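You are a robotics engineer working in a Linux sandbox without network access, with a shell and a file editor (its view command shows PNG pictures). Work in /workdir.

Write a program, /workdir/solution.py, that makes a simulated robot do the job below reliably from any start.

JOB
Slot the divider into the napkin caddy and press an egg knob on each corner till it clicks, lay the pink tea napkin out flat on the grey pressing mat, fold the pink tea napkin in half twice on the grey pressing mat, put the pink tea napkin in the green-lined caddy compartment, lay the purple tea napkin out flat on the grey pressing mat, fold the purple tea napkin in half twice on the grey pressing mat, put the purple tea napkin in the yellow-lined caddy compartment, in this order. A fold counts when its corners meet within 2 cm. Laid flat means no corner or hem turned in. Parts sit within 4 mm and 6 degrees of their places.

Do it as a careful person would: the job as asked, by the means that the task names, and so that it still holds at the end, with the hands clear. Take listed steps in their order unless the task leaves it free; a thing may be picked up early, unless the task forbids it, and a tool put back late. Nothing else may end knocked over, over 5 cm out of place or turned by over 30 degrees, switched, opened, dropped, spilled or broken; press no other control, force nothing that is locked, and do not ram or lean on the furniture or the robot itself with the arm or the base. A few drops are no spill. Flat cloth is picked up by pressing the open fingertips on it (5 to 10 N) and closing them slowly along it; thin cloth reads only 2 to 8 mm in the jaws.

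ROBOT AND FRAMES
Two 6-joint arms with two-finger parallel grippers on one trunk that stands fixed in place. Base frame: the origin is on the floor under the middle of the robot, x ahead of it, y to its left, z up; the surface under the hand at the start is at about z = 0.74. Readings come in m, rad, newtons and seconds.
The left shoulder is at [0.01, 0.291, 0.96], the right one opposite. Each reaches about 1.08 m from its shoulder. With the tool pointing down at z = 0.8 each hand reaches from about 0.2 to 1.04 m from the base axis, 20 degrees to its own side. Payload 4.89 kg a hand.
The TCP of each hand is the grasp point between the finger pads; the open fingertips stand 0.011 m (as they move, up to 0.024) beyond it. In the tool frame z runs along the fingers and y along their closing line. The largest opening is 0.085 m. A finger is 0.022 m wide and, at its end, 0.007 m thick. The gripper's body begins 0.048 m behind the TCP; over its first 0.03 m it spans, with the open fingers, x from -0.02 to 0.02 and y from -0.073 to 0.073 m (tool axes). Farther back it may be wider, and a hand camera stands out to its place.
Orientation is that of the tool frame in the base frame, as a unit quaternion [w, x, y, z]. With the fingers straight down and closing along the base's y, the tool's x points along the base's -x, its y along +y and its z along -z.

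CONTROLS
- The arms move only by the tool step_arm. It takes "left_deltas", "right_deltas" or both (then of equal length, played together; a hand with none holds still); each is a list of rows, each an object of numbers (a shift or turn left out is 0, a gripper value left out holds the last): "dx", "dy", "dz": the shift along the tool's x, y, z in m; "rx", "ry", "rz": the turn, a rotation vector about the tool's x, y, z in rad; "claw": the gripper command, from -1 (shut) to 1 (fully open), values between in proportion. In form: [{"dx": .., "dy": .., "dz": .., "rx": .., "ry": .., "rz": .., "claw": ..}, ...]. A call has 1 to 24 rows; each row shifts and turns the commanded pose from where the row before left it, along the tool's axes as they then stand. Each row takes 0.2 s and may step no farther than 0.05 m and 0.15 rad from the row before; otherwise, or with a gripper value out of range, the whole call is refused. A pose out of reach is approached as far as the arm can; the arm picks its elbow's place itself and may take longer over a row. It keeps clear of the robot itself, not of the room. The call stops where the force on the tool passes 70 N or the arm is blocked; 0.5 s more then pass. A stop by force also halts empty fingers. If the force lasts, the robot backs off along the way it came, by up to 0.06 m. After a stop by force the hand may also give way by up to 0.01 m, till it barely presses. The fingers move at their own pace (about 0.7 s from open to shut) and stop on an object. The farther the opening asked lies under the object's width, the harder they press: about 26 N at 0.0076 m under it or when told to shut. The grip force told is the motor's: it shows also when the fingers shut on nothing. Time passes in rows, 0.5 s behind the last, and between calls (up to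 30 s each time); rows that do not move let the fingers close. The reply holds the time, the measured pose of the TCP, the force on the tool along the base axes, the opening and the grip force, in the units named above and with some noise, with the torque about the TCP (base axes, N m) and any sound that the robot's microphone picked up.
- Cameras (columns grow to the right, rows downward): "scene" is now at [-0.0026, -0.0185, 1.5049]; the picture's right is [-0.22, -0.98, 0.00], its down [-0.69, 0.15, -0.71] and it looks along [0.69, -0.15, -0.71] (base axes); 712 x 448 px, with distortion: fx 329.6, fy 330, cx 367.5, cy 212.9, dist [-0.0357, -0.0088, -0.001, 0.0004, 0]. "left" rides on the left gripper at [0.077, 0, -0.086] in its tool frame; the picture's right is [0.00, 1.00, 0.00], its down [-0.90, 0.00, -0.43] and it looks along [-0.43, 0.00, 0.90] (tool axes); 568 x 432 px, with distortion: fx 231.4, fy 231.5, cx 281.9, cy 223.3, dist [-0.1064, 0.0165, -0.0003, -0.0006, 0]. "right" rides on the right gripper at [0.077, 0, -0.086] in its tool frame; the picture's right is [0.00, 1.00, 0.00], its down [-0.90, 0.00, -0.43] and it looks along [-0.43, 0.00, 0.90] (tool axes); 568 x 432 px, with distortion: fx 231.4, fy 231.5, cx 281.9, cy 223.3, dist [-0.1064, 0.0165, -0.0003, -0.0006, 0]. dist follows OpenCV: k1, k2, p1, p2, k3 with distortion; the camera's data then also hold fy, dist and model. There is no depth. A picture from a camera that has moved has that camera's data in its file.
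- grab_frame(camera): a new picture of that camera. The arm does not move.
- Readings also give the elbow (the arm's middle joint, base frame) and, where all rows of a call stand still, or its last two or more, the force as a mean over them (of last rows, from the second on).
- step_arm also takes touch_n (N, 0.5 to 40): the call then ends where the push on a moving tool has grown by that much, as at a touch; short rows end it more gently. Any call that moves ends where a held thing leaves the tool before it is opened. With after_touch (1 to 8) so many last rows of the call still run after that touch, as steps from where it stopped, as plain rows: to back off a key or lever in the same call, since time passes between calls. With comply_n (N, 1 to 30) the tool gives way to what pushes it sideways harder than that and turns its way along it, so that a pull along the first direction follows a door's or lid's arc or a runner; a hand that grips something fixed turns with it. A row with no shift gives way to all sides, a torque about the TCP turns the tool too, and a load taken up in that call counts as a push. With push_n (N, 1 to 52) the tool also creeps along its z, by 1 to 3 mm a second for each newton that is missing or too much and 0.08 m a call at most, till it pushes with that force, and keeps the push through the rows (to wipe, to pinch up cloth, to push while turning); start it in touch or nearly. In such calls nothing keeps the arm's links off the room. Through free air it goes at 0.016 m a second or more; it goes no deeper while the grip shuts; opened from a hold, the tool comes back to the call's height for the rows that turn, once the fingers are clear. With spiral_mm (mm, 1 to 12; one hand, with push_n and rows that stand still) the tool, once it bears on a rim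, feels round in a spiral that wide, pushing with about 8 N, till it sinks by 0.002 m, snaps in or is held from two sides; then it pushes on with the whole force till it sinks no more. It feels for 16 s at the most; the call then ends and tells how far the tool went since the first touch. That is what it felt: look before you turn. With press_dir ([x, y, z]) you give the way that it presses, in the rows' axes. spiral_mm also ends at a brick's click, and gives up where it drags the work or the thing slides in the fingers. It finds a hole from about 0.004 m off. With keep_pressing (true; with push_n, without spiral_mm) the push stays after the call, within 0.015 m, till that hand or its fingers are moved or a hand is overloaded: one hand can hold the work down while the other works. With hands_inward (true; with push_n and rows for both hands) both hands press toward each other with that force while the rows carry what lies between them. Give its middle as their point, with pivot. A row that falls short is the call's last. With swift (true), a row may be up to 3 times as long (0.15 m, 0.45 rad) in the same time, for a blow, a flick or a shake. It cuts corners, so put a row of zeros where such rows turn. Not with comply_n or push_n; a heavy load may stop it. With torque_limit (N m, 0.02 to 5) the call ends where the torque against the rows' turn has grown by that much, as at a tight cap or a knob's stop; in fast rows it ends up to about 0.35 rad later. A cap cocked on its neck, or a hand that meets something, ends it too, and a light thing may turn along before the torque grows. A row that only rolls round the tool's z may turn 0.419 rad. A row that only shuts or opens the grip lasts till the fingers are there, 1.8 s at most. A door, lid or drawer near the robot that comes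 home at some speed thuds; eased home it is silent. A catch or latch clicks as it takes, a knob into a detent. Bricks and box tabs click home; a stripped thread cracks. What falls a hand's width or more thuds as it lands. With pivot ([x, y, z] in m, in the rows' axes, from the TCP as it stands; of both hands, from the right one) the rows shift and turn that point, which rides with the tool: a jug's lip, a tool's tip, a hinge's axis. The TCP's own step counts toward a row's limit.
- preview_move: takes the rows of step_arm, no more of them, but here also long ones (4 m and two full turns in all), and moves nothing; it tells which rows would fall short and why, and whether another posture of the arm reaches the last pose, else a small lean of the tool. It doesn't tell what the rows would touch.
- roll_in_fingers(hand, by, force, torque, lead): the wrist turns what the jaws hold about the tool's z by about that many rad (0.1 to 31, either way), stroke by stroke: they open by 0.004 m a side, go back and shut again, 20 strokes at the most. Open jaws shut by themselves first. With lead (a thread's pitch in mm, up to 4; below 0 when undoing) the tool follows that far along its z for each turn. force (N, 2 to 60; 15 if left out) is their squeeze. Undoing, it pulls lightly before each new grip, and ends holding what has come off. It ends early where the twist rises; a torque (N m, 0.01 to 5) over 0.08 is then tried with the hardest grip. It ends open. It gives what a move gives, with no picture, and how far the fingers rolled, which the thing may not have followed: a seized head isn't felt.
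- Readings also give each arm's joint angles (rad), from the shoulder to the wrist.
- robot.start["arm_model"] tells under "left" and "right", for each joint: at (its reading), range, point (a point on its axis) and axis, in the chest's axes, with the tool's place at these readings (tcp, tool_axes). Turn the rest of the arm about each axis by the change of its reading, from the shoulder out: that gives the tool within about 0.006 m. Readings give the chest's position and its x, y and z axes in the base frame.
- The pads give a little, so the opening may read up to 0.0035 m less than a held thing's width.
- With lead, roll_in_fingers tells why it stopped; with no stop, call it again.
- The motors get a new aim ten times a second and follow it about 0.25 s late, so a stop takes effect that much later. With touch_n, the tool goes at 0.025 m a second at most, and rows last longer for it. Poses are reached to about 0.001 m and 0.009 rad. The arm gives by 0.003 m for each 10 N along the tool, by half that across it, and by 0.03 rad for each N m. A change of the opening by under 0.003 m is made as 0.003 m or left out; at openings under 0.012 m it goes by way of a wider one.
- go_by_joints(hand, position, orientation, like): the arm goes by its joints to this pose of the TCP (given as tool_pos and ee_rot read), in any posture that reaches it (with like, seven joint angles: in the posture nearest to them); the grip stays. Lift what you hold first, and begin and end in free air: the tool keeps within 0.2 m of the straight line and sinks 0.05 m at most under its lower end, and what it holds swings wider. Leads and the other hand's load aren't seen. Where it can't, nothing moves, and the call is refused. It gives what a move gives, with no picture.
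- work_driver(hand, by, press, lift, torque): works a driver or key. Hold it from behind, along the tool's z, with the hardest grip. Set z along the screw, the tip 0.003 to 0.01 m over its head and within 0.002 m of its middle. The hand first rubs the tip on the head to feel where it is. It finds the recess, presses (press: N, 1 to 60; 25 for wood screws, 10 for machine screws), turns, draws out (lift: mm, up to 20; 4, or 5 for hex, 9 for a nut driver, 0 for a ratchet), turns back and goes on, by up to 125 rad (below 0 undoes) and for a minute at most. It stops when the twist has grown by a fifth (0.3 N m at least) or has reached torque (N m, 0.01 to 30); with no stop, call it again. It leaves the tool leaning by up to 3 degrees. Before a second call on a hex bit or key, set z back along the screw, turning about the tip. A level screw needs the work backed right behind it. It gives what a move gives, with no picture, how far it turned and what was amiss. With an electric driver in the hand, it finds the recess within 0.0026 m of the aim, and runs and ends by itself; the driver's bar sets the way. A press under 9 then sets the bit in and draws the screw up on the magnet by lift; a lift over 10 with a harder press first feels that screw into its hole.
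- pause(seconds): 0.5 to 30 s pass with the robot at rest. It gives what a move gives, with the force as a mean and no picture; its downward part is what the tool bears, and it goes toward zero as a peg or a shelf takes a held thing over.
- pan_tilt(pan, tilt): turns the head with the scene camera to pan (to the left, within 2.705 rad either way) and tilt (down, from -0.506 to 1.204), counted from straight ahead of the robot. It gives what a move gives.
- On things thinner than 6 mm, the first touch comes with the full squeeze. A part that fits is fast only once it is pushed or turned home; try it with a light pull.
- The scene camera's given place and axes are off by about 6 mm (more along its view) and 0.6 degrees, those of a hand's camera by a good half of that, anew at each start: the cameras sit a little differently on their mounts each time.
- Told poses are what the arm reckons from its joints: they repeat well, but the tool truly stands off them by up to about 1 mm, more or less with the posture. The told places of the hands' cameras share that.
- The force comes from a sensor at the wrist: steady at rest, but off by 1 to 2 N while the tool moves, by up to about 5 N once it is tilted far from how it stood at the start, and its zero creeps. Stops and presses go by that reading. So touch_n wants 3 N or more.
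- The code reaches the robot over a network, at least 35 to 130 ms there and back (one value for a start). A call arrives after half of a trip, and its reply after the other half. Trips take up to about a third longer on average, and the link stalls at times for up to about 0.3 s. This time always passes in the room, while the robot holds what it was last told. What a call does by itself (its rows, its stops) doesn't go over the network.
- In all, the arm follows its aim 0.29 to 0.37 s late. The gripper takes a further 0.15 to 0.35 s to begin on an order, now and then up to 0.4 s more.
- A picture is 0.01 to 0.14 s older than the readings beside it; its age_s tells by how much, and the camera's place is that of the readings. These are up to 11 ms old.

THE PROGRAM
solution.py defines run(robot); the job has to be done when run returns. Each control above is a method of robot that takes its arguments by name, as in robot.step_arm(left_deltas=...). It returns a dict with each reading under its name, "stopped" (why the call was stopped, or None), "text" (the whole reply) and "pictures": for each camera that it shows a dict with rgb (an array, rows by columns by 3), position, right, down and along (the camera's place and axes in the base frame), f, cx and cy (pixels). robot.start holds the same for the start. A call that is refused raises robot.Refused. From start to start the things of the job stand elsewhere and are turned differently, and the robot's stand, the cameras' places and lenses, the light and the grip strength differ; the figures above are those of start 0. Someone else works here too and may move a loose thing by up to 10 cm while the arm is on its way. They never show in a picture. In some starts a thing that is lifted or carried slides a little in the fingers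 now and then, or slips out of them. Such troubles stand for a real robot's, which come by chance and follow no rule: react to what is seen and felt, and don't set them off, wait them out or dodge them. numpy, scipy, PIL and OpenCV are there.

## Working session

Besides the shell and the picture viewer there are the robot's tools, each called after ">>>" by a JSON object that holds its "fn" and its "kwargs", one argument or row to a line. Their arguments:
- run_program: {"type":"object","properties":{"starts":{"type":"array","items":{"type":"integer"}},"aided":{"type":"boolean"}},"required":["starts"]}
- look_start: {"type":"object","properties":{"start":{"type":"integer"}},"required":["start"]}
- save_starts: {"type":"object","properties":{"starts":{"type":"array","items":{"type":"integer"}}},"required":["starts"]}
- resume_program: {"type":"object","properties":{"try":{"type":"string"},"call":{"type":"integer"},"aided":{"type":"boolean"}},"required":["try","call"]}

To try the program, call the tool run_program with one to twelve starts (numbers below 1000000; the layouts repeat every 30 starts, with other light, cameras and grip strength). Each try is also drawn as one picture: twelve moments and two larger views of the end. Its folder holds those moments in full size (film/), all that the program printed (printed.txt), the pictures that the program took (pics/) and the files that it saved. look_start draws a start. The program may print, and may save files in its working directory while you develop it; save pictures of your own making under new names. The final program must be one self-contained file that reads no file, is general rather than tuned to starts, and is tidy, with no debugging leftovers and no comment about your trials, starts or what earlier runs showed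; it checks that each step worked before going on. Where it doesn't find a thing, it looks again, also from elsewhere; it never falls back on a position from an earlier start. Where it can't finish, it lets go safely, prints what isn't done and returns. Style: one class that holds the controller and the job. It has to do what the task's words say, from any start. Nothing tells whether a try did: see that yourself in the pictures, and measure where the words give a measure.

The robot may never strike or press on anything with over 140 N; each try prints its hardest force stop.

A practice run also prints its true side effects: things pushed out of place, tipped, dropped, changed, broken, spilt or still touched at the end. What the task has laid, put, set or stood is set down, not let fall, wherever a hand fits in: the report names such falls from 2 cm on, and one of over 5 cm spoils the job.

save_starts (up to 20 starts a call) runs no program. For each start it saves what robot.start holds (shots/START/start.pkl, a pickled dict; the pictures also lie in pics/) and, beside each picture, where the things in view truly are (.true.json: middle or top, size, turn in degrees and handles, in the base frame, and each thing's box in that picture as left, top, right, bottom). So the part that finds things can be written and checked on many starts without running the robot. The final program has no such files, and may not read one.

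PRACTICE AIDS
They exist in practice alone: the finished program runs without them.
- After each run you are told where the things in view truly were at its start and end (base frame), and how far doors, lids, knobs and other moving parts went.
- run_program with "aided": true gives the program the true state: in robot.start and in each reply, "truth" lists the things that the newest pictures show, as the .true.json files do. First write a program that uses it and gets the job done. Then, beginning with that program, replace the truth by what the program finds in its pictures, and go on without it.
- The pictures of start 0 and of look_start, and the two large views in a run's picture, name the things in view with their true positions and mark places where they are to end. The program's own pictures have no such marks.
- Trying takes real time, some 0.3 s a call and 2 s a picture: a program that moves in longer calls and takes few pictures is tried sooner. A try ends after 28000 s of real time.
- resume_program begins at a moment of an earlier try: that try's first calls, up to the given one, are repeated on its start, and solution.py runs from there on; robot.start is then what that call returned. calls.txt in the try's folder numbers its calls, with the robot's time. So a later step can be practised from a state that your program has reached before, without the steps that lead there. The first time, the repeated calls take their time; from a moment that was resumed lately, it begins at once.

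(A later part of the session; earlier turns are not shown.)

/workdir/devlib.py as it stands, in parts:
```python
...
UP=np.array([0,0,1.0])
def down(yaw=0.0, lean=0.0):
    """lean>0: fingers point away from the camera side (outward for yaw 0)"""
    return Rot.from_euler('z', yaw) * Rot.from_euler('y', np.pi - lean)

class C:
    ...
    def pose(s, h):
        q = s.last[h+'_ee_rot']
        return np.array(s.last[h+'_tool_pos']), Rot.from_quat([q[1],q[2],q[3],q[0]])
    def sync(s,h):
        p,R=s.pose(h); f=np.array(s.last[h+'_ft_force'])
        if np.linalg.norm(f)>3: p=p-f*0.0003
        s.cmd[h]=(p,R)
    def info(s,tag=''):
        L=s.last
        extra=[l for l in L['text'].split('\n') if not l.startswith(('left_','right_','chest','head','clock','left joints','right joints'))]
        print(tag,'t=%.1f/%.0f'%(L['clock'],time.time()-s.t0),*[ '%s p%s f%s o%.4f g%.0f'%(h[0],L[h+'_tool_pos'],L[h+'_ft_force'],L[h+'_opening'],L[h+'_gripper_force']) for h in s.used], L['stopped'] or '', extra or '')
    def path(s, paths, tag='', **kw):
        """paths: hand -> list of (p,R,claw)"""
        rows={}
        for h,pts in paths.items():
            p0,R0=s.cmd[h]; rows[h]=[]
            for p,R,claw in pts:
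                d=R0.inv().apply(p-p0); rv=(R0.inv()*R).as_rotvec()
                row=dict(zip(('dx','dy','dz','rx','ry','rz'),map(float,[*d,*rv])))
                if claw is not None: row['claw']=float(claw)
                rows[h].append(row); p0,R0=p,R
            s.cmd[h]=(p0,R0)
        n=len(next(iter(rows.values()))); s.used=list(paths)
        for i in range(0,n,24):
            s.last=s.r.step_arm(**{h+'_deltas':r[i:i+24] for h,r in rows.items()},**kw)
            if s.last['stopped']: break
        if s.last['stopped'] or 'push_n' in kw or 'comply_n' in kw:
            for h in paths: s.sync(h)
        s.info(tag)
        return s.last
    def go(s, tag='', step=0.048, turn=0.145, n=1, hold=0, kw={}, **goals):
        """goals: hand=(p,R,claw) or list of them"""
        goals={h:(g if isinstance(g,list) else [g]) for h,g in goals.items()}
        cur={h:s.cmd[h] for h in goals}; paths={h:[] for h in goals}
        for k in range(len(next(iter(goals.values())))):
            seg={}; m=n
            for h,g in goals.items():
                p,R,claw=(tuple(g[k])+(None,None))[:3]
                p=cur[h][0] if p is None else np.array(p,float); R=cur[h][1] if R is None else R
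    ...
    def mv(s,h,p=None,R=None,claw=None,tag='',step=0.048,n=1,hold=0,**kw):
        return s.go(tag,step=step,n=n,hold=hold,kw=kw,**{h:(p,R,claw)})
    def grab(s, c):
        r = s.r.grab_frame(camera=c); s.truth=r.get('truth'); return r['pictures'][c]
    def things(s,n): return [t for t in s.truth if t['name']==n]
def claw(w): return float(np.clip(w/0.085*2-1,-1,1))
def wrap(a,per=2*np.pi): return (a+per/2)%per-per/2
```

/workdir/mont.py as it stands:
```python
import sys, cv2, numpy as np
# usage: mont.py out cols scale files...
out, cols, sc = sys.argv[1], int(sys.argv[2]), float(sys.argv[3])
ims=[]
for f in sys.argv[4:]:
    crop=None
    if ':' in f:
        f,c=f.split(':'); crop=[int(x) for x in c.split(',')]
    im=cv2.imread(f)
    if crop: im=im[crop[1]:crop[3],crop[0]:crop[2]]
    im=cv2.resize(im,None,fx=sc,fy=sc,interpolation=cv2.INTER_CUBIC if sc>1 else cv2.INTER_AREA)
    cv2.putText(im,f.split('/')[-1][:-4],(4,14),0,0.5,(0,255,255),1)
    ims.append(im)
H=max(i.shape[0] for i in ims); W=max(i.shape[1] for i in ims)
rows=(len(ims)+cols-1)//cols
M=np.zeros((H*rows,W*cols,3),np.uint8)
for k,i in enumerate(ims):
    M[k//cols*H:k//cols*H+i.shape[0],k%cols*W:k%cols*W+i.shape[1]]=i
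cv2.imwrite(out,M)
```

View /workdir/tmp/a.png

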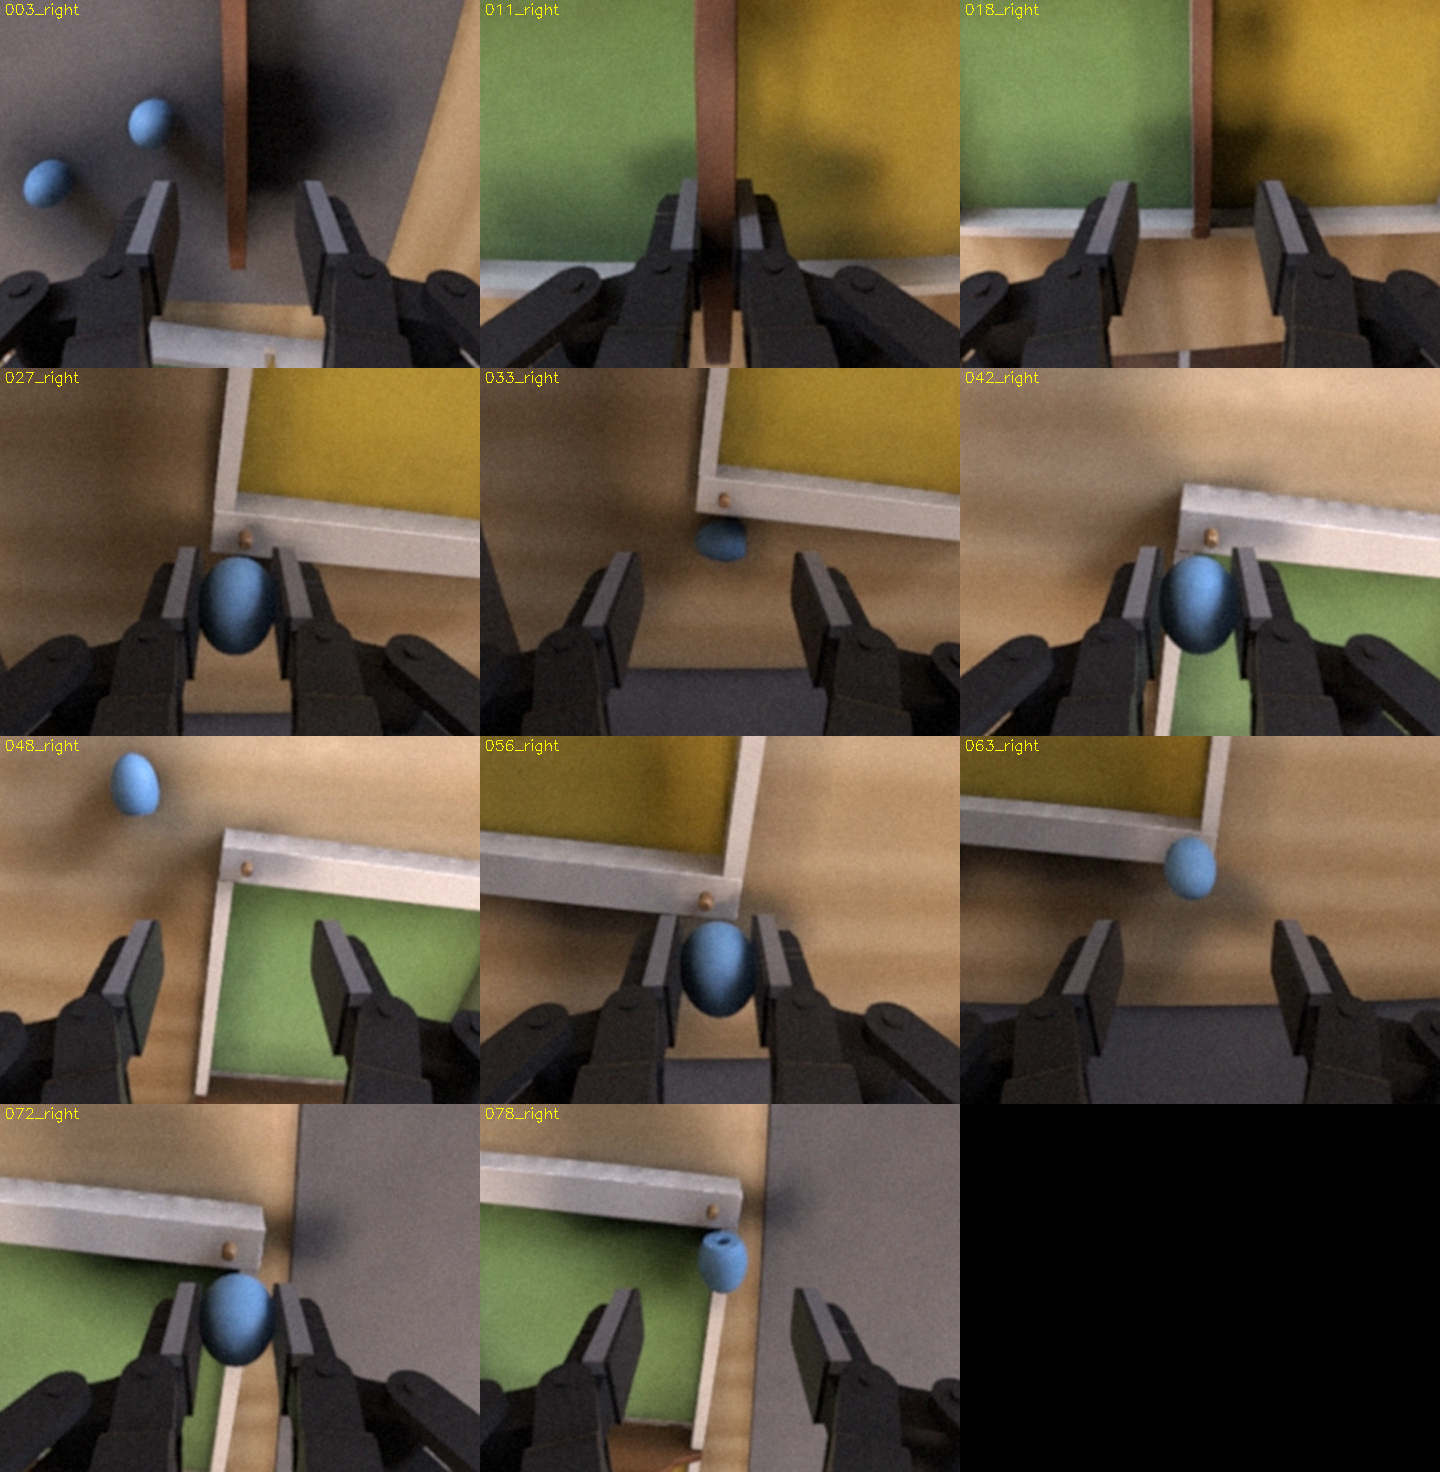

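```bash
cd /workdir; grep -o -i "[^']*\(click\|sound\|thud\)[^']*" runs/005_start2/printed.txt | head; grep spiral runs/005_start2/printed.txt | cut -c1-700
cat > cam.py <<'EOF'
import json, numpy as np, cv2
def load(f):
    d=json.load(open(f[:-4]+'.json')); d={k:(np.array(v) if isinstance(v,list) else v) for k,v in d.items()}
    d['rgb']=cv2.imread(f)[:,:,::-1].copy(); return d
def K(p): return np.array([[p['f'],0,p['cx']],[0,p['fy'],p['cy']],[0,0,1]])
def proj(p,X):
    X=np.atleast_2d(X)-p['position']; A=np.array([p['right'],p['down'],p['along']])
    c=X@A.T; x,y=c[:,0]/c[:,2],c[:,1]/c[:,2]; k1,k2,p1,p2,k3=p['dist']; r=x*x+y*y; s=1+r*(k1+r*(k2+r*k3))
    return np.stack([p['f']*(x*s+2*p1*x*y+p2*(r+2*x*x))+p['cx'],p['fy']*(y*s+p1*(r+2*y*y)+2*p2*x*y)+p['cy']],1)
def ortho(p,c,yaw,w,h,z,res):
    u=np.array([np.cos(yaw),np.sin(yaw),0]); v=np.array([-u[1],u[0],0])
    a,b=np.meshgrid(np.arange(-w,w+1)*res,np.arange(-h,h+1)*res)
    X=np.array([c[0],c[1],z])+a[...,None]*u-b[...,None]*v
    m=proj(p,X.reshape(-1,3)).reshape(*a.shape,2).astype(np.float32)
    return cv2.remap(p['rgb'],m[...,0],m[...,1],cv2.INTER_CUBIC)
EOF
python3 -c "
from cam import *
ims=[]
for f,c in [('runs/004_start2/pics/002_right.png',0),('runs/004_start2/pics/007_right.png',0),('runs/004_start2/pics/004_right.png',0)]:
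    p=load(f); o=ortho(p,[0.704,-0.336],np.radians(-97),240,440,0.773,0.0005)
    for u in (-0.098,-0.09,0.09,0.098):
        for v in (-0.206,-0.186,-0.006,0.006,0.186,0.206):
            cv2.circle(o,(int(240+u*2000),int(440-v*2000)),1,(255,0,0),-1)
    for u in (-0.084,0.084):
        for v in (-0.196,0.196): cv2.circle(o,(int(240+u*2000),int(440-v*2000)),6,(0,0,255),1)
    ims.append(o)
cv2.imwrite('tmp/a.png',np.hstack(ims)[:,:,::-1])
"
```

```text
spiral t=86.5/102 r p[0.9077, -0.2764, 0.7954] f[-0.3, -0.5, 4.4] o0.0238 g39 stopped in row 3 (right hand): it sank and bears again, or is held from two sides; the commanded pose is now the measured one ['the right tool went since the first touch: [-0.0018, -0.0045, -0.0082]', 'stopped in row 3 (right hand): it sank and bears again, or is held from two sides; the commanded pose is now the measured one']
spiral t=110.0/123 r p[0.529, -0.2232, 0.7955] f[-0.5, -0.5, 2.1] o0.0248 g39 stopped in row 3 (right hand): it sank and bears again, or is held from two sides; the commanded pose is now the measured one ['the right tool went since the first touch: [0.005, 0.0019, -0.0121]', 'stopped in row 3 (right hand): it sank and bears again, or is held from two sides; the commanded pose is now the measured one']
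```

View /workdir/tmp/a.png

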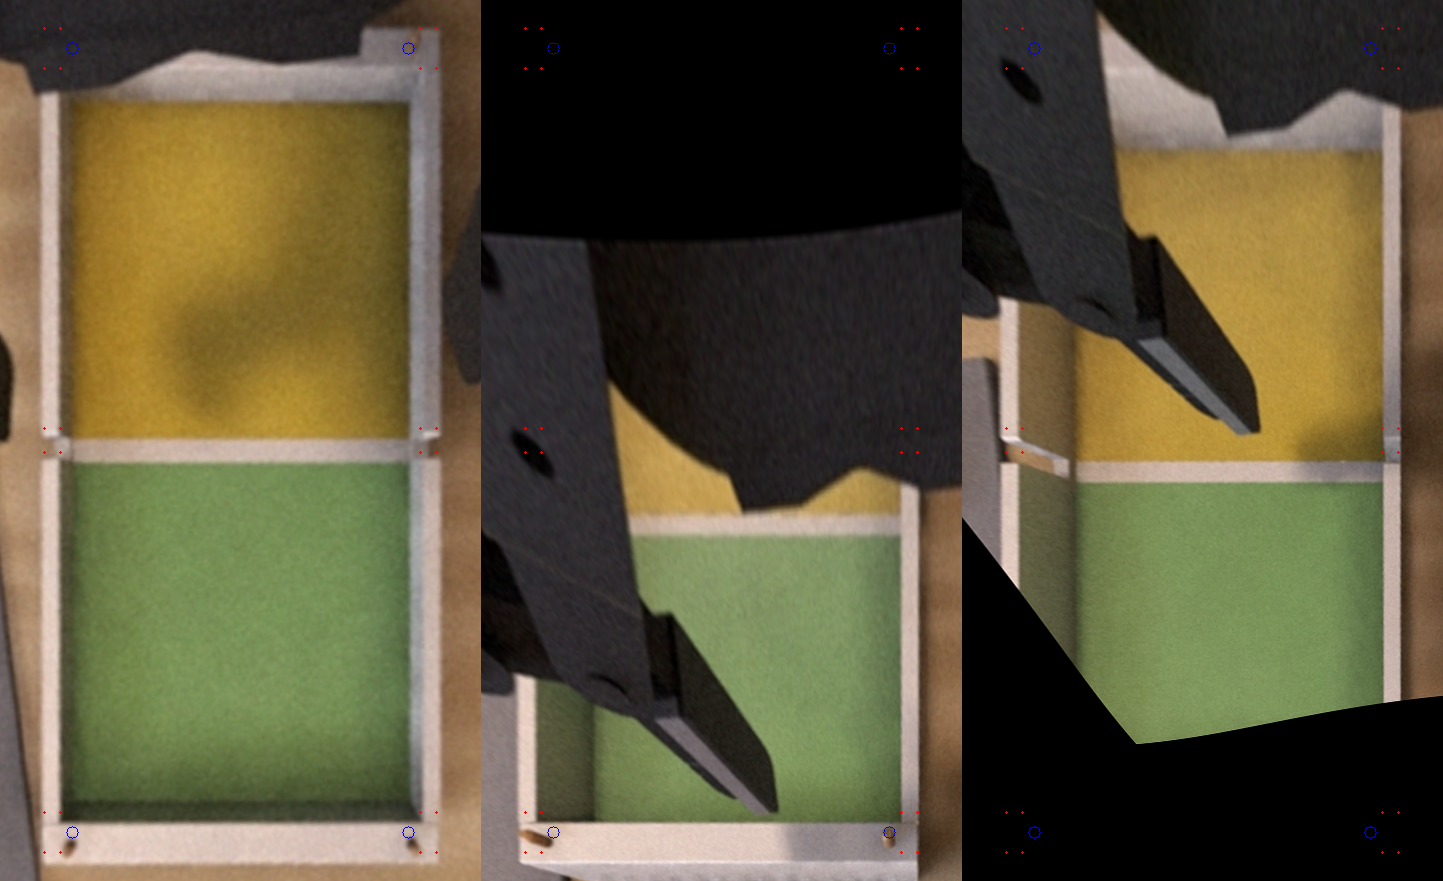

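```bash
cd /workdir; python3 - <<'EOF'
s=open('devlib.py').read()
s=s.replace("""        if np.linalg.norm(f)>3: p=p-f*0.0003
""","""        if np.linalg.norm(f)>3: p=p-f*0.0004
""")
s=s.replace("""        s.info(tag)
        return s.last
""","""        s.info(tag)
        return s.last
    def exact(s,h,p,R=None,claw=None,tag=''):
        s.mv(h,p,R,claw,tag,hold=1)
        p,R=s.cmd[h]
        for _ in range(2):
            q,Q=s.pose(h)
            if np.linalg.norm(q-p)<0.0005 and (Q.inv()*R).magnitude()<0.006: break
            s.cmd[h]=(q,Q); s.mv(h,p,R,tag='fix',hold=1)
""")
s=s.replace("L['stopped'] or '', extra or '')","[e[:110] for e in extra] or '')")
open('devlib.py','w').write(s)
EOF
cat > e1.py <<'EOF'
def assemble(c):
    g=c.things
    cad=np.array(g('napkin caddy')[0]['centre']); yaw=np.radians(g('napkin caddy')[0]['yaw'])
    w=np.array(g('green-lined caddy compartment')[0]['top'])-np.array(g('yellow-lined caddy compartment')[0]['top'])
    d=g('caddy divider')[0]; dp=np.array(d['centre']); dy=np.radians(d['yaw'])
    eggs=[np.array(t['centre']) for t in g('egg knob')]
    u=np.array([np.cos(yaw),np.sin(yaw),0]); v=np.array([-u[1],u[0],0])
    c.mv('left',[0.45,0.45,1.05],down())
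    R=down(dy)   # -90: camera on the left
    c.exact('right',[*dp[:2],0.86],R,claw(0.04))
    c.mv('right',[*dp[:2],0.795])
    c.mv('right',claw=-1,tag='grip')
    c.mv('right',[*dp[:2],0.87])
    y2=dy+wrap(yaw-dy,np.pi)
    c.mv('right',[*cad[:2],0.87],down(y2))
    c.exact('right',[*cad[:2],0.835])
    c.mv('right',[*cad[:2],0.78],touch_n=5,tag='touch')
    c.mv('right',n=5,push_n=25,tag='push')
    c.mv('right',claw=claw(0.04))
    c.mv('right',[*cad[:2],0.90])
    for e,(a,b),off in zip(eggs,[(1,1),(1,-1),(-1,1),(-1,-1)],[0,0,0.001,0.002]):
        peg=cad+u*a*0.085+v*b*0.196+[off,0,0]
        c.mv('right',[*e[:2],0.87],down(),claw(0.05))
        c.exact('right',[*e[:2],0.772])
        c.mv('right',claw=-1,tag='grip')
        c.mv('right',[*e[:2],0.87])
        c.mv('right',[*peg[:2],0.87])
        c.exact('right',[*peg[:2],0.815])
        c.mv('right',[*peg[:2],0.79],touch_n=4,tag='touch')
        if off: c.mv('right',n=3,push_n=28,spiral_mm=4,tag='spiral')
        else: c.mv('right',n=7,push_n=28,tag='push')
        c.mv('right',claw=claw(0.05))
        c.mv('right',[*peg[:2],0.87]); c.grab('right'); print(peg,[(t['centre'],t['tilt']) for t in g('egg knob')])
    c.mv('right',[0.45,-0.45,1.05],down())
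def run(robot):
    c=C(robot); g=c.things
    assemble(c)
    c.grab('scene')
    n=sorted(g('tea napkin'),key=lambda t:t['centre'][0])[0]; p=np.array(n['centre'])
    c.mv('left',[p[0],p[1],0.95],down()); c.grab('left')
    c.mv('left',[p[0],p[1],0.83],down(),claw(0.05))
    c.mv('left',[p[0],p[1],0.74],touch_n=5,tag='touch'); c.grab('left')
    c.go('pinch',left=[(None,None,claw(w)) for w in np.linspace(0.045,0,8)],kw=dict(push_n=6)); c.grab('left')
    c.mv('left',[p[0],p[1],1.15]); c.grab('left'); c.grab('scene'); print(g('tea napkin'))
    c.mv('left',[0.6,0.05,1.15]); c.grab('left'); c.grab('scene'); print(g('tea napkin'))
EOF
cat devlib.py e1.py > solution.py
```

```text
(no output)
```

>>> {"fn": "run_program", "kwargs": {
  "starts": [2],
  "aided": true
}}

```text
start 2: the program ran to its end; ended at 140 s after 89 calls; force stops 0; side effects: nc pink napkin is still touched; picture: runs/006_start2/film.png
truly, at the start (base frame, m): napkin caddy middle [0.704, -0.336, 0.76], turned -97.0 degrees; caddy divider middle [0.677, -0.044, 0.771], turned -86.0 degrees; egg knob middle [0.633, -0.05, 0.76], turned 84.0 degrees; egg knob middle [0.46, 0.0, 0.76], turned 44.0 degrees; egg knob middle [0.568, -0.091, 0.76], turned 28.0 degrees; egg knob middle [0.632, 0.128, 0.76], turned -126.0 degrees; tea napkin middle [0.491, 0.344, 0.76], its own corners [[0.537, 0.441, 0.742], [0.51, 0.34, 0.741], [0.443, 0.229, 0.741], [0.511, 0.358, 0.785]], 20% lying open; grey pressing mat top [0.603, -0.008, 0.745], turned -90.0 degrees; green-lined caddy compartment top [0.609, -0.324, 0.748], turned -97.0 degrees; tea napkin middle [0.789, 0.329, 0.757], its own corners [[0.682, 0.341, 0.752], [0.764, 0.299, 0.741], [0.88, 0.268, 0.741], [0.781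, 0.383, 0.741]], 19% lying open; yellow-lined caddy compartment top [0.8, -0.347, 0.748], turned -97.0 degrees
truly, at the end (base frame, m): napkin caddy middle [0.704, -0.336, 0.76], turned -97.0 degrees; caddy divider middle [0.705, -0.335, 0.778], turned -97.0 degrees; egg knob middle [0.888, -0.444, 0.788], turned 78.0 degrees; egg knob middle [0.499, -0.394, 0.789], turned 37.0 degrees; egg knob middle [0.909, -0.277, 0.788], turned 36.0 degrees; egg knob middle [0.52, -0.228, 0.788], turned -125.0 degrees; tea napkin middle [0.599, 0.047, 1.102], its own corners [[0.628, 0.078, 1.008], [0.651, 0.007, 1.058], [0.537, 0.031, 1.018], [0.62, 0.057, 1.129]], 11% lying open; grey pressing mat top [0.603, -0.008, 0.745], turned -90.0 degrees; green-lined caddy compartment top [0.609, -0.324, 0.748], turned -97.0 degrees; tea napkin middle [0.789, 0.329, 0.757], its own corners [[0.682, 0.341, 0.752], [0.764, 0.299, 0.741], [0.88, 0.268, 0.741], [0.781, 0.383, 0.741]], 19% lying open; yellow-lined caddy compartment top [0.8, -0.348, 0.748], turned -97.0 degrees
 1 (right hand): the force on the tool changed by as much as was asked; the commanded pose now l']
spiral t=115.1/86 r p[0.5212, -0.228, 0.7954] f[-0.4, -0.8, 2.3] o0.0248 g39 ['the right tool went since the first touch: [-0.0004, -0.0001, -0.009]', 'heard: snap', 'stopped in row 3 (right hand): it sank and bears again, or is held from two sides; the commanded pose is now t']
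 t=116.6/88 r p[0.5212, -0.228, 0.7954] f[-0.7, -0.9, 1.1] o0.0505 g0 
 t=117.7/88 r p[0.5215, -0.2279, 0.8697] f[-0.2, -0.3, 0.4] o0.0505 g0 
[ 0.5218 -0.2277  0.76  ] [([0.888, -0.444, 0.788], 0), ([0.499, -0.394, 0.789], 0), ([0.909, -0.277, 0.788], 0), ([0.52, -0.228, 0.788], 0)]
 t=120.0/90 r p[0.4501, -0.45, 1.0495] f[0.4, 0.0, 0.7] o0.0505 g0 
 t=121.6/92 l p[0.4906, 0.3443, 0.9495] f[0.3, 0.0, 0.4] o0.0851 g0 
 t=123.0/93 l p[0.4908, 0.3439, 0.8301] f[-0.3, 0.1, 0.1] o0.0505 g0 
touch t=126.6/100 l p[0.4909, 0.344, 0.7654] f[-0.1, 0.5, 1.1] o0.0505 g0 ['stopped in row 2 (left hand): the force on the tool changed by as much as was asked; the commanded pose now li']
pinch t=135.6/129 l p[0.4913, 0.3443, 0.7693] f[-1.7, -0.2, 5.3] o0.0073 g18 
 t=137.9/139 l p[0.4897, 0.3437, 1.1492] f[0.3, 0.2, -1.1] o0.0063 g15 
[{'name': 'tea napkin', 'centre': [0.491, 0.342, 1.103], 'corners': [[0.438, 0.382, 1.105], [0.426, 0.327, 1.077], [0.554, 0.31, 1.062], [0.577, 0.36, 1.069]], 'top_z': 1.156, 'own_corners': [[0.518, 0.375, 1.009], [0.545, 0.305, 1.058], [0.428, 0.327, 1.019], [0.511, 0.351, 1.13]], 'lies_open': 0.11}, {'name': 'tea napkin', 'centre': [0.789, 0.329, 0.757], 'corners': [[0.816, 0.399, 0.772], [0.682, 0.341, 0.752], [0.753, 0.279, 0.741], [0.88, 0.268, 0.741]], 'top_z': 0.785, 'own_corners': [[0.682, 0.341, 0.752], [0.764, 0.299, 0.741], [0.88, 0.268, 0.741], [0.781, 0.383, 0.741]], 'lies_open': 0.19}]
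 t=140.2/149 l p[0.5977, 0.0491, 1.1489] f[0.4, 0.0, -0.2] o0.0063 g15 
[{'name': 'tea napkin', 'centre': [0.599, 0.047, 1.102], 'corners': [[0.547, 0.087, 1.104], [0.534, 0.033, 1.077], [0.661, 0.012, 1.062], [0.686, 0.063, 1.068]], 'top_z': 1.155, 'own_corners': [[0.625, 0.078, 1.008], [0.651, 0.008, 1.058], [0.536, 0.036, 1.019], [0.62, 0.057, 1.129]], 'lies_open': 0.11}, {'name': 'tea napkin', 'centre': [0.789, 0.329, 0.757], 'corners': [[0.816, 0.399, 0.772], [0.682, 0.341, 0.752], [0.753, 0.279, 0.741], [0.88, 0.268, 0.741]], 'top_z': 0.785, 'own_corners': [[0.682, 0.341, 0.752], [0.764, 0.299, 0.741], [0.88, 0.268, 0.741], [0.781, 0.383, 0.741]], 'lies_open': 0.19}]
```

```bash
cd /workdir; grep -E "^(touch|push|spiral)" runs/006_start2/printed.txt | cut -c1-200; tail -16 runs/006_start2/calls.txt; cd runs/006_start2/pics; ls *.png | tr '\n' ' '; python3 /workdir/mont.py /workdir/tmp/a.png 3 0.85 $(ls *_left.png | tail -n +2) $(ls *_scene.png | tail -n 1 | sed 's/$/:70,0,638,432/')
```

```text
touch t=19.0/14 r p[0.7041, -0.3355, 0.8015] f[0.3, -0.4, 0.8] o0.0099 g38 ['stopped in row 2 (right hand): the force on the tool changed by as much as was asked; the commanded pose now l']
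push t=20.7/15 r p[0.7044, -0.3355, 0.8014] f[-4.9, -0.5, 24.2] o0.0099 g39 
touch t=41.7/29 r p[0.8886, -0.4442, 0.803] f[-0.4, 0.1, 0.2] o0.0244 g38 ['stopped in row 1 (right hand): the force on the tool changed by as much as was asked; the commanded pose now l']
push t=43.8/31 r p[0.8889, -0.4435, 0.7953] f[-5.2, 2.9, 28.0] o0.0244 g39 ['heard: snap']
touch t=64.1/46 r p[0.499, -0.3965, 0.806] f[-0.3, 0.3, 0.2] o0.0241 g39 ['stopped in row 1 (right hand): the force on the tool changed by as much as was asked; the commanded pose now l']
push t=66.2/48 r p[0.4995, -0.3968, 0.7955] f[-2.9, 3.4, 27.7] o0.0238 g39 
touch t=86.6/62 r p[0.9104, -0.2759, 0.804] f[0.0, -0.6, 0.1] o0.0241 g39 ['stopped in row 1 (right hand): the force on the tool changed by as much as was asked; the commanded pose now l']
spiral t=92.0/68 r p[0.9097, -0.2771, 0.7953] f[-3.9, -1.1, 4.0] o0.0238 g39 ['the right tool went since the first touch: [-0.0004, -0.0011, -0.0042]', 'heard: snap', 'stopped in row 3 (right hand): i
touch t=111.8/83 r p[0.5214, -0.2277, 0.8044] f[0.4, -0.3, 0.6] o0.0248 g38 ['stopped in row 1 (right hand): the force on the tool changed by as much as was asked; the commanded pose now l']
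spiral t=115.1/86 r p[0.5212, -0.228, 0.7954] f[-0.4, -0.8, 2.3] o0.0248 g39 ['the right tool went since the first touch: [-0.0004, -0.0001, -0.009]', 'heard: snap', 'stopped in row 3 (right hand): it
touch t=126.6/100 l p[0.4909, 0.344, 0.7654] f[-0.1, 0.5, 1.1] o0.0505 g0 ['stopped in row 2 (left hand): the force on the tool changed by as much as was asked; the commanded pose now li']
74 117.8 s grab_frame
75 120.0 s step_arm
76 120.1 s grab_frame
77 121.6 s step_arm
78 121.7 s grab_frame
79 123.0 s step_arm
80 126.6 s step_arm
81 126.7 s grab_frame
82 135.6 s step_arm
83 135.6 s grab_frame
84 137.9 s step_arm
85 138.0 s grab_frame
86 138.1 s grab_frame
87 140.2 s step_arm
88 140.2 s grab_frame
89 140.3 s grab_frame
000_left.png 000_right.png 000_scene.png 038_right.png 055_right.png 074_right.png 093_right.png 095_scene.png 097_left.png 101_left.png 104_left.png 106_left.png 107_scene.png 109_left.png 110_scene.png 
```

View /workdir/tmp/a.png

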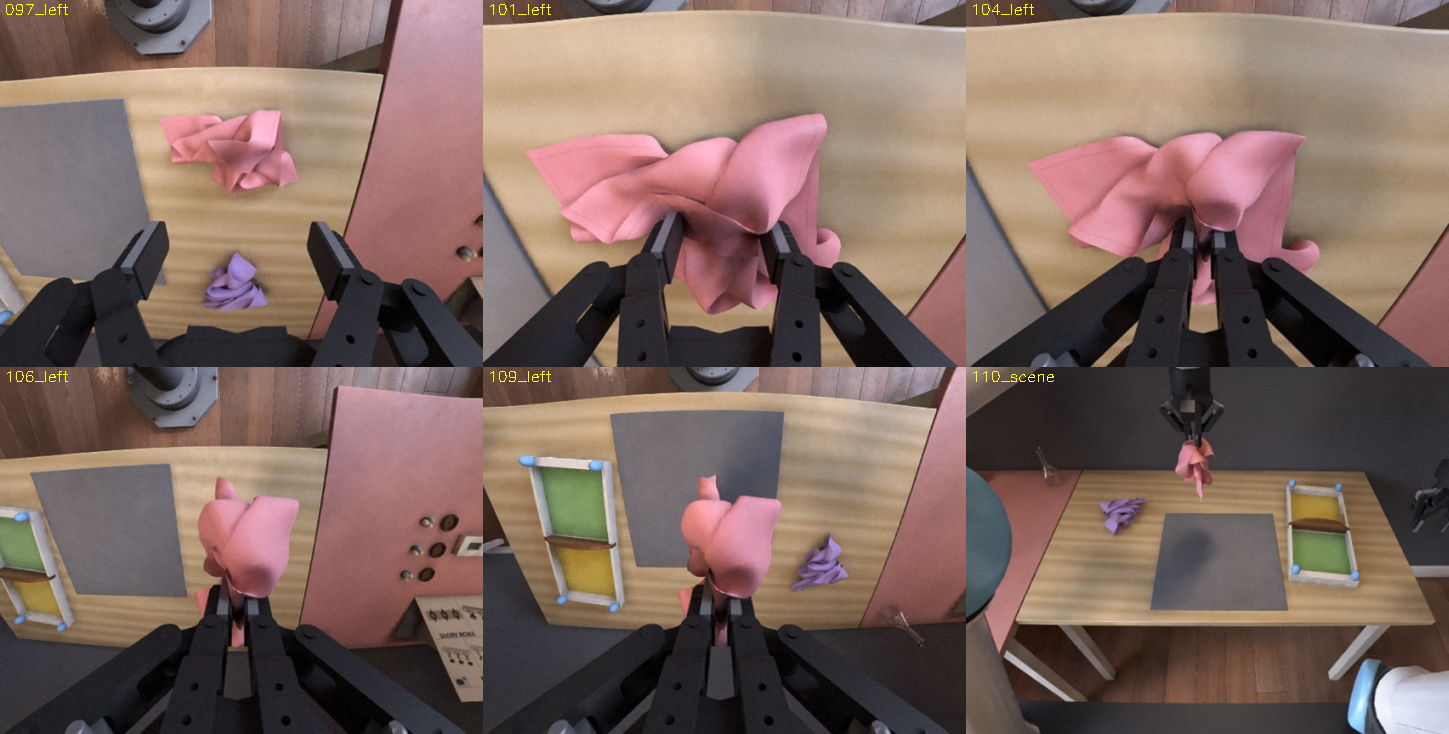

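```bash
cd /workdir; cat >> devlib.py <<'EOF'
def frame(z, cam):
    """tool with fingers along z, camera (tool x) toward cam"""
    z=np.array(z,float); z/=np.linalg.norm(z); x=np.array(cam,float); x-=z*(x@z); x/=np.linalg.norm(x)
    return Rot.from_matrix(np.stack([x,np.cross(z,x),z],1))
def nap(c,i=0,ref=None):
    L=c.things('tea napkin')
    if ref is not None: n=min(L,key=lambda t:np.linalg.norm(np.array(t['centre'][:2])-ref[:2]))
    else: n=L[i]
    print('   nap',n['centre'],n['own_corners'],n['lies_open'],n['top_z']); return n
EOF
cat > e2.py <<'EOF'
def run(robot):
    c=C(robot); c.grab('scene')
    n=nap(c); cs=np.array(n['own_corners']); k=cs[2]
    d=np.array([0.35,0.94,0]); d/=np.linalg.norm(d)
    p=k+d*0.028
    R=down(np.arctan2(d[1],d[0])-np.pi/2)
    c.mv('left',[p[0],p[1],0.85],R,claw(0.03)); c.grab('left')
    c.mv('left',[p[0],p[1],0.775])
    c.mv('left',[p[0],p[1],0.75],touch_n=4,tag='touch'); c.grab('left')
    c.go('pinch',left=[(None,None,claw(w)) for w in (0.015,0)],kw=dict(push_n=7)); c.grab('left')
    c.go(left=[([p[0],p[1],1.0],),([0.6,0.05,1.25],down())],right=[([0.5,-0.3,1.0],down(np.pi/2,0.8)),([0.6,-0.15,0.98],down(np.pi/2,1.5))],hold=2)
    c.grab('left'); c.grab('right'); c.grab('scene'); nap(c)
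    for a in (0.8,1.6):
        c.mv('left',None,down(a),hold=1); c.grab('right');c.grab('scene'); nap(c)
    c.go(left=[([0.6,-0.12,1.2],),([0.6,-0.12,1.16],)],right=[([0.5,-0.45,1.05],down(0,0)),([0.5,-0.45,1.05],)])
    c.mv('left',[0.6,0.25,0.785],step=0.04)
    c.grab('scene'); nap(c)
    c.mv('right',[0.64,-0.03,0.98],down(0,-0.3)); c.grab('right')
EOF
cat devlib.py e2.py > solution.py
```

```text
(no output)
```

>>> {"fn": "resume_program", "kwargs": {
  "try": "runs/006_start2",
  "call": 75,
  "aided": true
}}

```text
start 2: the program ran to its end; ended at 147 s after 23 calls; force stops 0; side effects: none; picture: runs/007_start2/film.png
truly, at the start (base frame, m): napkin caddy middle [0.704, -0.336, 0.76], turned -97.0 degrees; caddy divider middle [0.677, -0.044, 0.771], turned -86.0 degrees; egg knob middle [0.633, -0.05, 0.76], turned 84.0 degrees; egg knob middle [0.46, 0.0, 0.76], turned 44.0 degrees; egg knob middle [0.568, -0.091, 0.76], turned 28.0 degrees; egg knob middle [0.632, 0.128, 0.76], turned -126.0 degrees; tea napkin middle [0.491, 0.344, 0.76], its own corners [[0.537, 0.441, 0.742], [0.51, 0.34, 0.741], [0.443, 0.229, 0.741], [0.511, 0.358, 0.785]], 20% lying open; grey pressing mat top [0.603, -0.008, 0.745], turned -90.0 degrees; green-lined caddy compartment top [0.609, -0.324, 0.748], turned -97.0 degrees; tea napkin middle [0.789, 0.329, 0.757], its own corners [[0.682, 0.341, 0.752], [0.764, 0.299, 0.741], [0.88, 0.268, 0.741], [0.781, 0.383, 0.741]], 19% lying open; yellow-lined caddy compartment top [0.8, -0.347, 0.748], turned -97.0 degrees
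truly, at the end (base frame, m): napkin caddy middle [0.704, -0.336, 0.76], turned -97.0 degrees; caddy divider middle [0.705, -0.335, 0.778], turned -97.0 degrees; egg knob middle [0.888, -0.444, 0.788], turned 78.0 degrees; egg knob middle [0.499, -0.394, 0.789], turned 37.0 degrees; egg knob middle [0.909, -0.277, 0.788], turned 36.0 degrees; egg knob middle [0.52, -0.228, 0.788], turned -125.0 degrees; tea napkin middle [0.489, 0.336, 0.759], its own corners [[0.538, 0.44, 0.741], [0.51, 0.34, 0.741], [0.436, 0.226, 0.741], [0.51, 0.348, 0.789]], 21% lying open; grey pressing mat top [0.603, -0.008, 0.745], turned -90.0 degrees; green-lined caddy compartment top [0.609, -0.324, 0.748], turned -97.0 degrees; tea napkin middle [0.789, 0.329, 0.757], its own corners [[0.682, 0.341, 0.752], [0.764, 0.299, 0.741], [0.88, 0.268, 0.741], [0.781, 0.383, 0.741]], 19% lying open; yellow-lined caddy compartment top [0.8, -0.348, 0.748], turned -97.0 degrees
   nap [0.491, 0.344, 0.76] [[0.537, 0.441, 0.742], [0.51, 0.34, 0.741], [0.443, 0.229, 0.741], [0.511, 0.358, 0.785]] 0.2 0.805
 t=122.0/2 l p[0.4524, 0.2553, 0.8505] f[0.0, 0.3, -0.1] o0.0304 g0 
 t=123.2/3 l p[0.4529, 0.2551, 0.776] f[0.1, 0.0, 0.2] o0.0304 g0 
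touch t=124.7/6 l p[0.4528, 0.2554, 0.7652] f[0.3, 0.5, 2.0] o0.0304 g0 ['stopped in row 1 (left hand): the force on the tool changed by as much as was asked; the commanded pose now li']
pinch t=126.8/17 l p[0.4537, 0.2555, 0.7651] f[-3.3, 0.8, 14.5] o0.0000 g32 
 t=132.0/25 l p[0.5964, 0.0509, 1.2556] f[-0.2, 0.3, -0.2] o0.0000 g31 r p[0.5992, -0.1507, 0.9793] f[1.1, -3.7, 0.0] o0.0505 g0 
   nap [0.489, 0.336, 0.759] [[0.538, 0.44, 0.741], [0.51, 0.34, 0.741], [0.436, 0.226, 0.741], [0.51, 0.348, 0.789]] 0.21 0.8
 t=134.3/31 l p[0.5963, 0.051, 1.2551] f[0.0, -0.2, -0.9] o0.0000 g31 
   nap [0.489, 0.336, 0.759] [[0.538, 0.44, 0.741], [0.51, 0.34, 0.741], [0.436, 0.226, 0.741], [0.51, 0.348, 0.789]] 0.21 0.8
 t=136.6/34 l p[0.5967, 0.051, 1.2548] f[0.4, -0.4, -0.5] o0.0000 g31 
   nap [0.489, 0.336, 0.759] [[0.538, 0.44, 0.741], [0.51, 0.34, 0.741], [0.436, 0.226, 0.741], [0.51, 0.348, 0.789]] 0.21 0.8
 t=140.8/38 l p[0.5959, -0.1188, 1.1666] f[0.3, 0.2, -0.4] o0.0000 g31 r p[0.4999, -0.4501, 1.0502] f[-0.2, -0.6, 0.2] o0.0505 g0 
 t=144.3/41 l p[0.5985, 0.2489, 0.7893] f[0.4, 0.9, -0.2] o0.0000 g31 
   nap [0.489, 0.336, 0.759] [[0.538, 0.44, 0.741], [0.51, 0.34, 0.741], [0.436, 0.226, 0.741], [0.51, 0.348, 0.789]] 0.21 0.8
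 t=147.2/46 r p[0.6388, -0.0297, 0.9794] f[-0.8, 0.2, 0.9] o0.0505 g0
```

```bash
cd /workdir/runs/007_start2/pics; ls *.png | tr '\n' ' '; python3 /workdir/mont.py /workdir/tmp/a.png 3 1.5 $(ls *_left.png | tail -n 4 | head -3| sed 's/$/:134,110,434,360/')
```

```text
096_scene.png 098_left.png 101_left.png 104_left.png 106_left.png 107_right.png 108_scene.png 110_right.png 111_scene.png 113_right.png 114_scene.png 118_scene.png 120_right.png 
```

View /workdir/tmp/a.png

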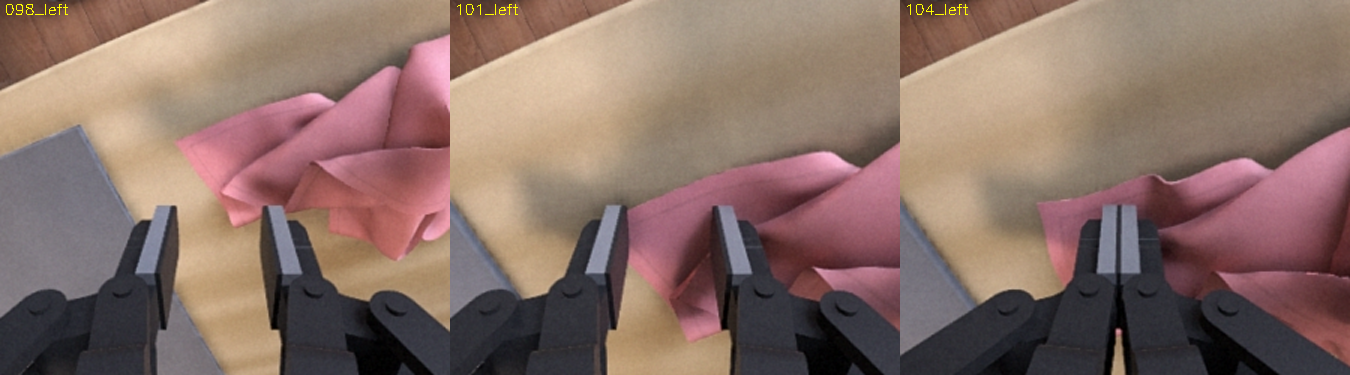

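```bash
cd /workdir; cat > e2.py <<'EOF'
def run(robot):
    c=C(robot)
    Rr=frame([0,1,0],UP)
    c.go(left=[([0.6,0.05,1.2],),([0.6,0.05,1.2],)],right=[([0.5,-0.3,1.05],down(np.pi/2,0.8)),([0.6,-0.15,1.05],Rr,1)],hold=2)
    c.grab('right'); c.grab('scene'); n=nap(c); cs=np.array(n['own_corners']); k=cs[np.argmin(cs[:,2])]
    c.go(right=[(k+[0,-0.08,0.02],None,claw(0.05)),(k+[0,-0.005,0.02],)],hold=1); c.grab('right'); nap(c)
    c.mv('right',claw=-1); c.grab('right')
    c.mv('left',claw=claw(0.06)); 
    c.go(left=[(c.cmd['left'][0]+[0,0.1,0.05],),([0.55,0.3,1.1],down(-np.pi/2,0.7)),([0.6,0.28,0.98],frame([0,-1,0],UP),1)],right=[(k+[0,-0.03,0.1],),([0.6,0,1.22],down(np.pi/2,0.8)),([0.6,0,1.25],down(np.pi/2))],hold=2)
    c.grab('left');c.grab('right'); c.grab('scene'); nap(c)
    for a in (0.8,0):
        c.mv('right',None,down(a),hold=1); c.grab('left');c.grab('scene'); nap(c)
EOF
cat devlib.py e2.py > solution.py
```

```text
(no output)
```

>>> {"fn": "resume_program", "kwargs": {
  "try": "runs/006_start2",
  "call": 87,
  "aided": true
}}

```text
start 2: the program ran to its end; ended at 168 s after 21 calls; force stops 0; side effects: nc pink napkin is still touched; picture: runs/008_start2/film.png
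truly, at the start (base frame, m): napkin caddy middle [0.704, -0.336, 0.76], turned -97.0 degrees; caddy divider middle [0.677, -0.044, 0.771], turned -86.0 degrees; egg knob middle [0.633, -0.05, 0.76], turned 84.0 degrees; egg knob middle [0.46, 0.0, 0.76], turned 44.0 degrees; egg knob middle [0.568, -0.091, 0.76], turned 28.0 degrees; egg knob middle [0.632, 0.128, 0.76], turned -126.0 degrees; tea napkin middle [0.491, 0.344, 0.76], its own corners [[0.537, 0.441, 0.742], [0.51, 0.34, 0.741], [0.443, 0.229, 0.741], [0.511, 0.358, 0.785]], 20% lying open; grey pressing mat top [0.603, -0.008, 0.745], turned -90.0 degrees; green-lined caddy compartment top [0.609, -0.324, 0.748], turned -97.0 degrees; tea napkin middle [0.789, 0.329, 0.757], its own corners [[0.682, 0.341, 0.752], [0.764, 0.299, 0.741], [0.88, 0.268, 0.741], [0.781, 0.383, 0.741]], 19% lying open; yellow-lined caddy compartment top [0.8, -0.347, 0.748], turned -97.0 degrees
truly, at the end (base frame, m): napkin caddy middle [0.704, -0.336, 0.76], turned -97.0 degrees; caddy divider middle [0.705, -0.335, 0.778], turned -97.0 degrees; egg knob middle [0.499, -0.394, 0.789], turned 37.0 degrees; egg knob middle [0.909, -0.277, 0.788], turned 36.0 degrees; egg knob middle [0.52, -0.228, 0.788], turned -125.0 degrees; tea napkin middle [0.604, 0.022, 1.063], its own corners [[0.608, 0.046, 1.161], [0.603, 0.034, 1.035], [0.625, 0.019, 0.871], [0.631, -0.002, 0.975]], 12% lying open; grey pressing mat top [0.603, -0.008, 0.745], turned -90.0 degrees; green-lined caddy compartment top [0.609, -0.324, 0.748], turned -97.0 degrees; tea napkin middle [0.789, 0.329, 0.757], its own corners [[0.682, 0.341, 0.752], [0.764, 0.299, 0.741], [0.88, 0.268, 0.741], [0.781, 0.383, 0.741]], 19% lying open; yellow-lined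 caddy compartment top [0.8, -0.348, 0.748], turned -97.0 degrees
 t=148.8/28 l p[0.6007, 0.0512, 1.2009] f[0.4, 0.6, -1.1] o0.0063 g15 r p[0.5999, -0.15, 1.0502] f[1.2, -3.6, -0.2] o0.0851 g0 
   nap [0.602, 0.049, 1.154] [[0.628, 0.082, 1.06], [0.655, 0.012, 1.109], [0.54, 0.032, 1.07], [0.623, 0.059, 1.181]] 0.11 1.207
 t=151.1/39 r p[0.628, 0.0768, 1.0802] f[1.2, -2.9, 0.1] o0.0505 g0 
   nap [0.601, 0.052, 1.154] [[0.63, 0.084, 1.061], [0.655, 0.012, 1.107], [0.542, 0.05, 1.07], [0.623, 0.058, 1.181]] 0.1 1.207
 t=156.8/59 r p[0.628, 0.0767, 1.0803] f[1.3, -3.1, 0.2] o0.0017 g3 
 t=158.8/70 l p[0.6008, 0.0508, 1.2007] f[0.7, 0.8, -1.1] o0.0597 g0 
 t=163.7/82 l p[0.5845, 0.1713, 1.2288] f[0.5, -0.5, -0.4] o0.0851 g0 r p[0.6251, 0.0462, 1.1674] f[1.1, -2.7, 0.0] o0.0017 g3 
   nap [0.604, 0.042, 1.026] [[0.632, 0.05, 1.15], [0.59, 0.044, 1.002], [0.623, 0.091, 0.837], [0.626, 0.06, 0.933]] 0.11 1.19
 t=166.0/91 r p[0.6256, 0.0455, 1.1672] f[1.5, -2.7, 0.1] o0.0017 g4 
   nap [0.599, 0.031, 1.044] [[0.618, 0.047, 1.149], [0.59, 0.039, 1.021], [0.63, 0.05, 0.851], [0.631, 0.027, 0.95]] 0.1 1.197
 t=168.3/100 r p[0.6257, 0.0457, 1.1671] f[1.5, -3.0, -0.2] o0.0017 g2 
   nap [0.604, 0.022, 1.063] [[0.608, 0.046, 1.161], [0.603, 0.034, 1.035], [0.625, 0.019, 0.871], [0.632, -0.002, 0.975]] 0.12 1.204
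```

```bash
cd /workdir; cat runs/008_start2/printed.txt | cut -c1-250 | tail -8; cd /workdir/runs/008_start2/pics; ls *.png | tr '\n' ' '; python3 /workdir/mont.py /workdir/tmp/a.png 3 0.85 $(ls *_right.png | tail -n 4) $(ls *_scene.png | tail -n 2 | sed 's/$/:70,0,638,432/')
```

```text
 t=156.8/59 r p[0.628, 0.0767, 1.0803] f[1.3, -3.1, 0.2] o0.0017 g3 
 t=158.8/70 l p[0.6008, 0.0508, 1.2007] f[0.7, 0.8, -1.1] o0.0597 g0 
 t=163.7/82 l p[0.5845, 0.1713, 1.2288] f[0.5, -0.5, -0.4] o0.0851 g0 r p[0.6251, 0.0462, 1.1674] f[1.1, -2.7, 0.0] o0.0017 g3 
   nap [0.604, 0.042, 1.026] [[0.632, 0.05, 1.15], [0.59, 0.044, 1.002], [0.623, 0.091, 0.837], [0.626, 0.06, 0.933]] 0.11 1.19
 t=166.0/91 r p[0.6256, 0.0455, 1.1672] f[1.5, -2.7, 0.1] o0.0017 g4 
   nap [0.599, 0.031, 1.044] [[0.618, 0.047, 1.149], [0.59, 0.039, 1.021], [0.63, 0.05, 0.851], [0.631, 0.027, 0.95]] 0.1 1.197
 t=168.3/100 r p[0.6257, 0.0457, 1.1671] f[1.5, -3.0, -0.2] o0.0017 g2 
   nap [0.604, 0.022, 1.063] [[0.608, 0.046, 1.161], [0.603, 0.034, 1.035], [0.625, 0.019, 0.871], [0.632, -0.002, 0.975]] 0.12 1.204
115_right.png 116_scene.png 118_right.png 121_right.png 126_left.png 127_right.png 128_scene.png 130_left.png 131_scene.png 133_left.png 134_scene.png 
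```

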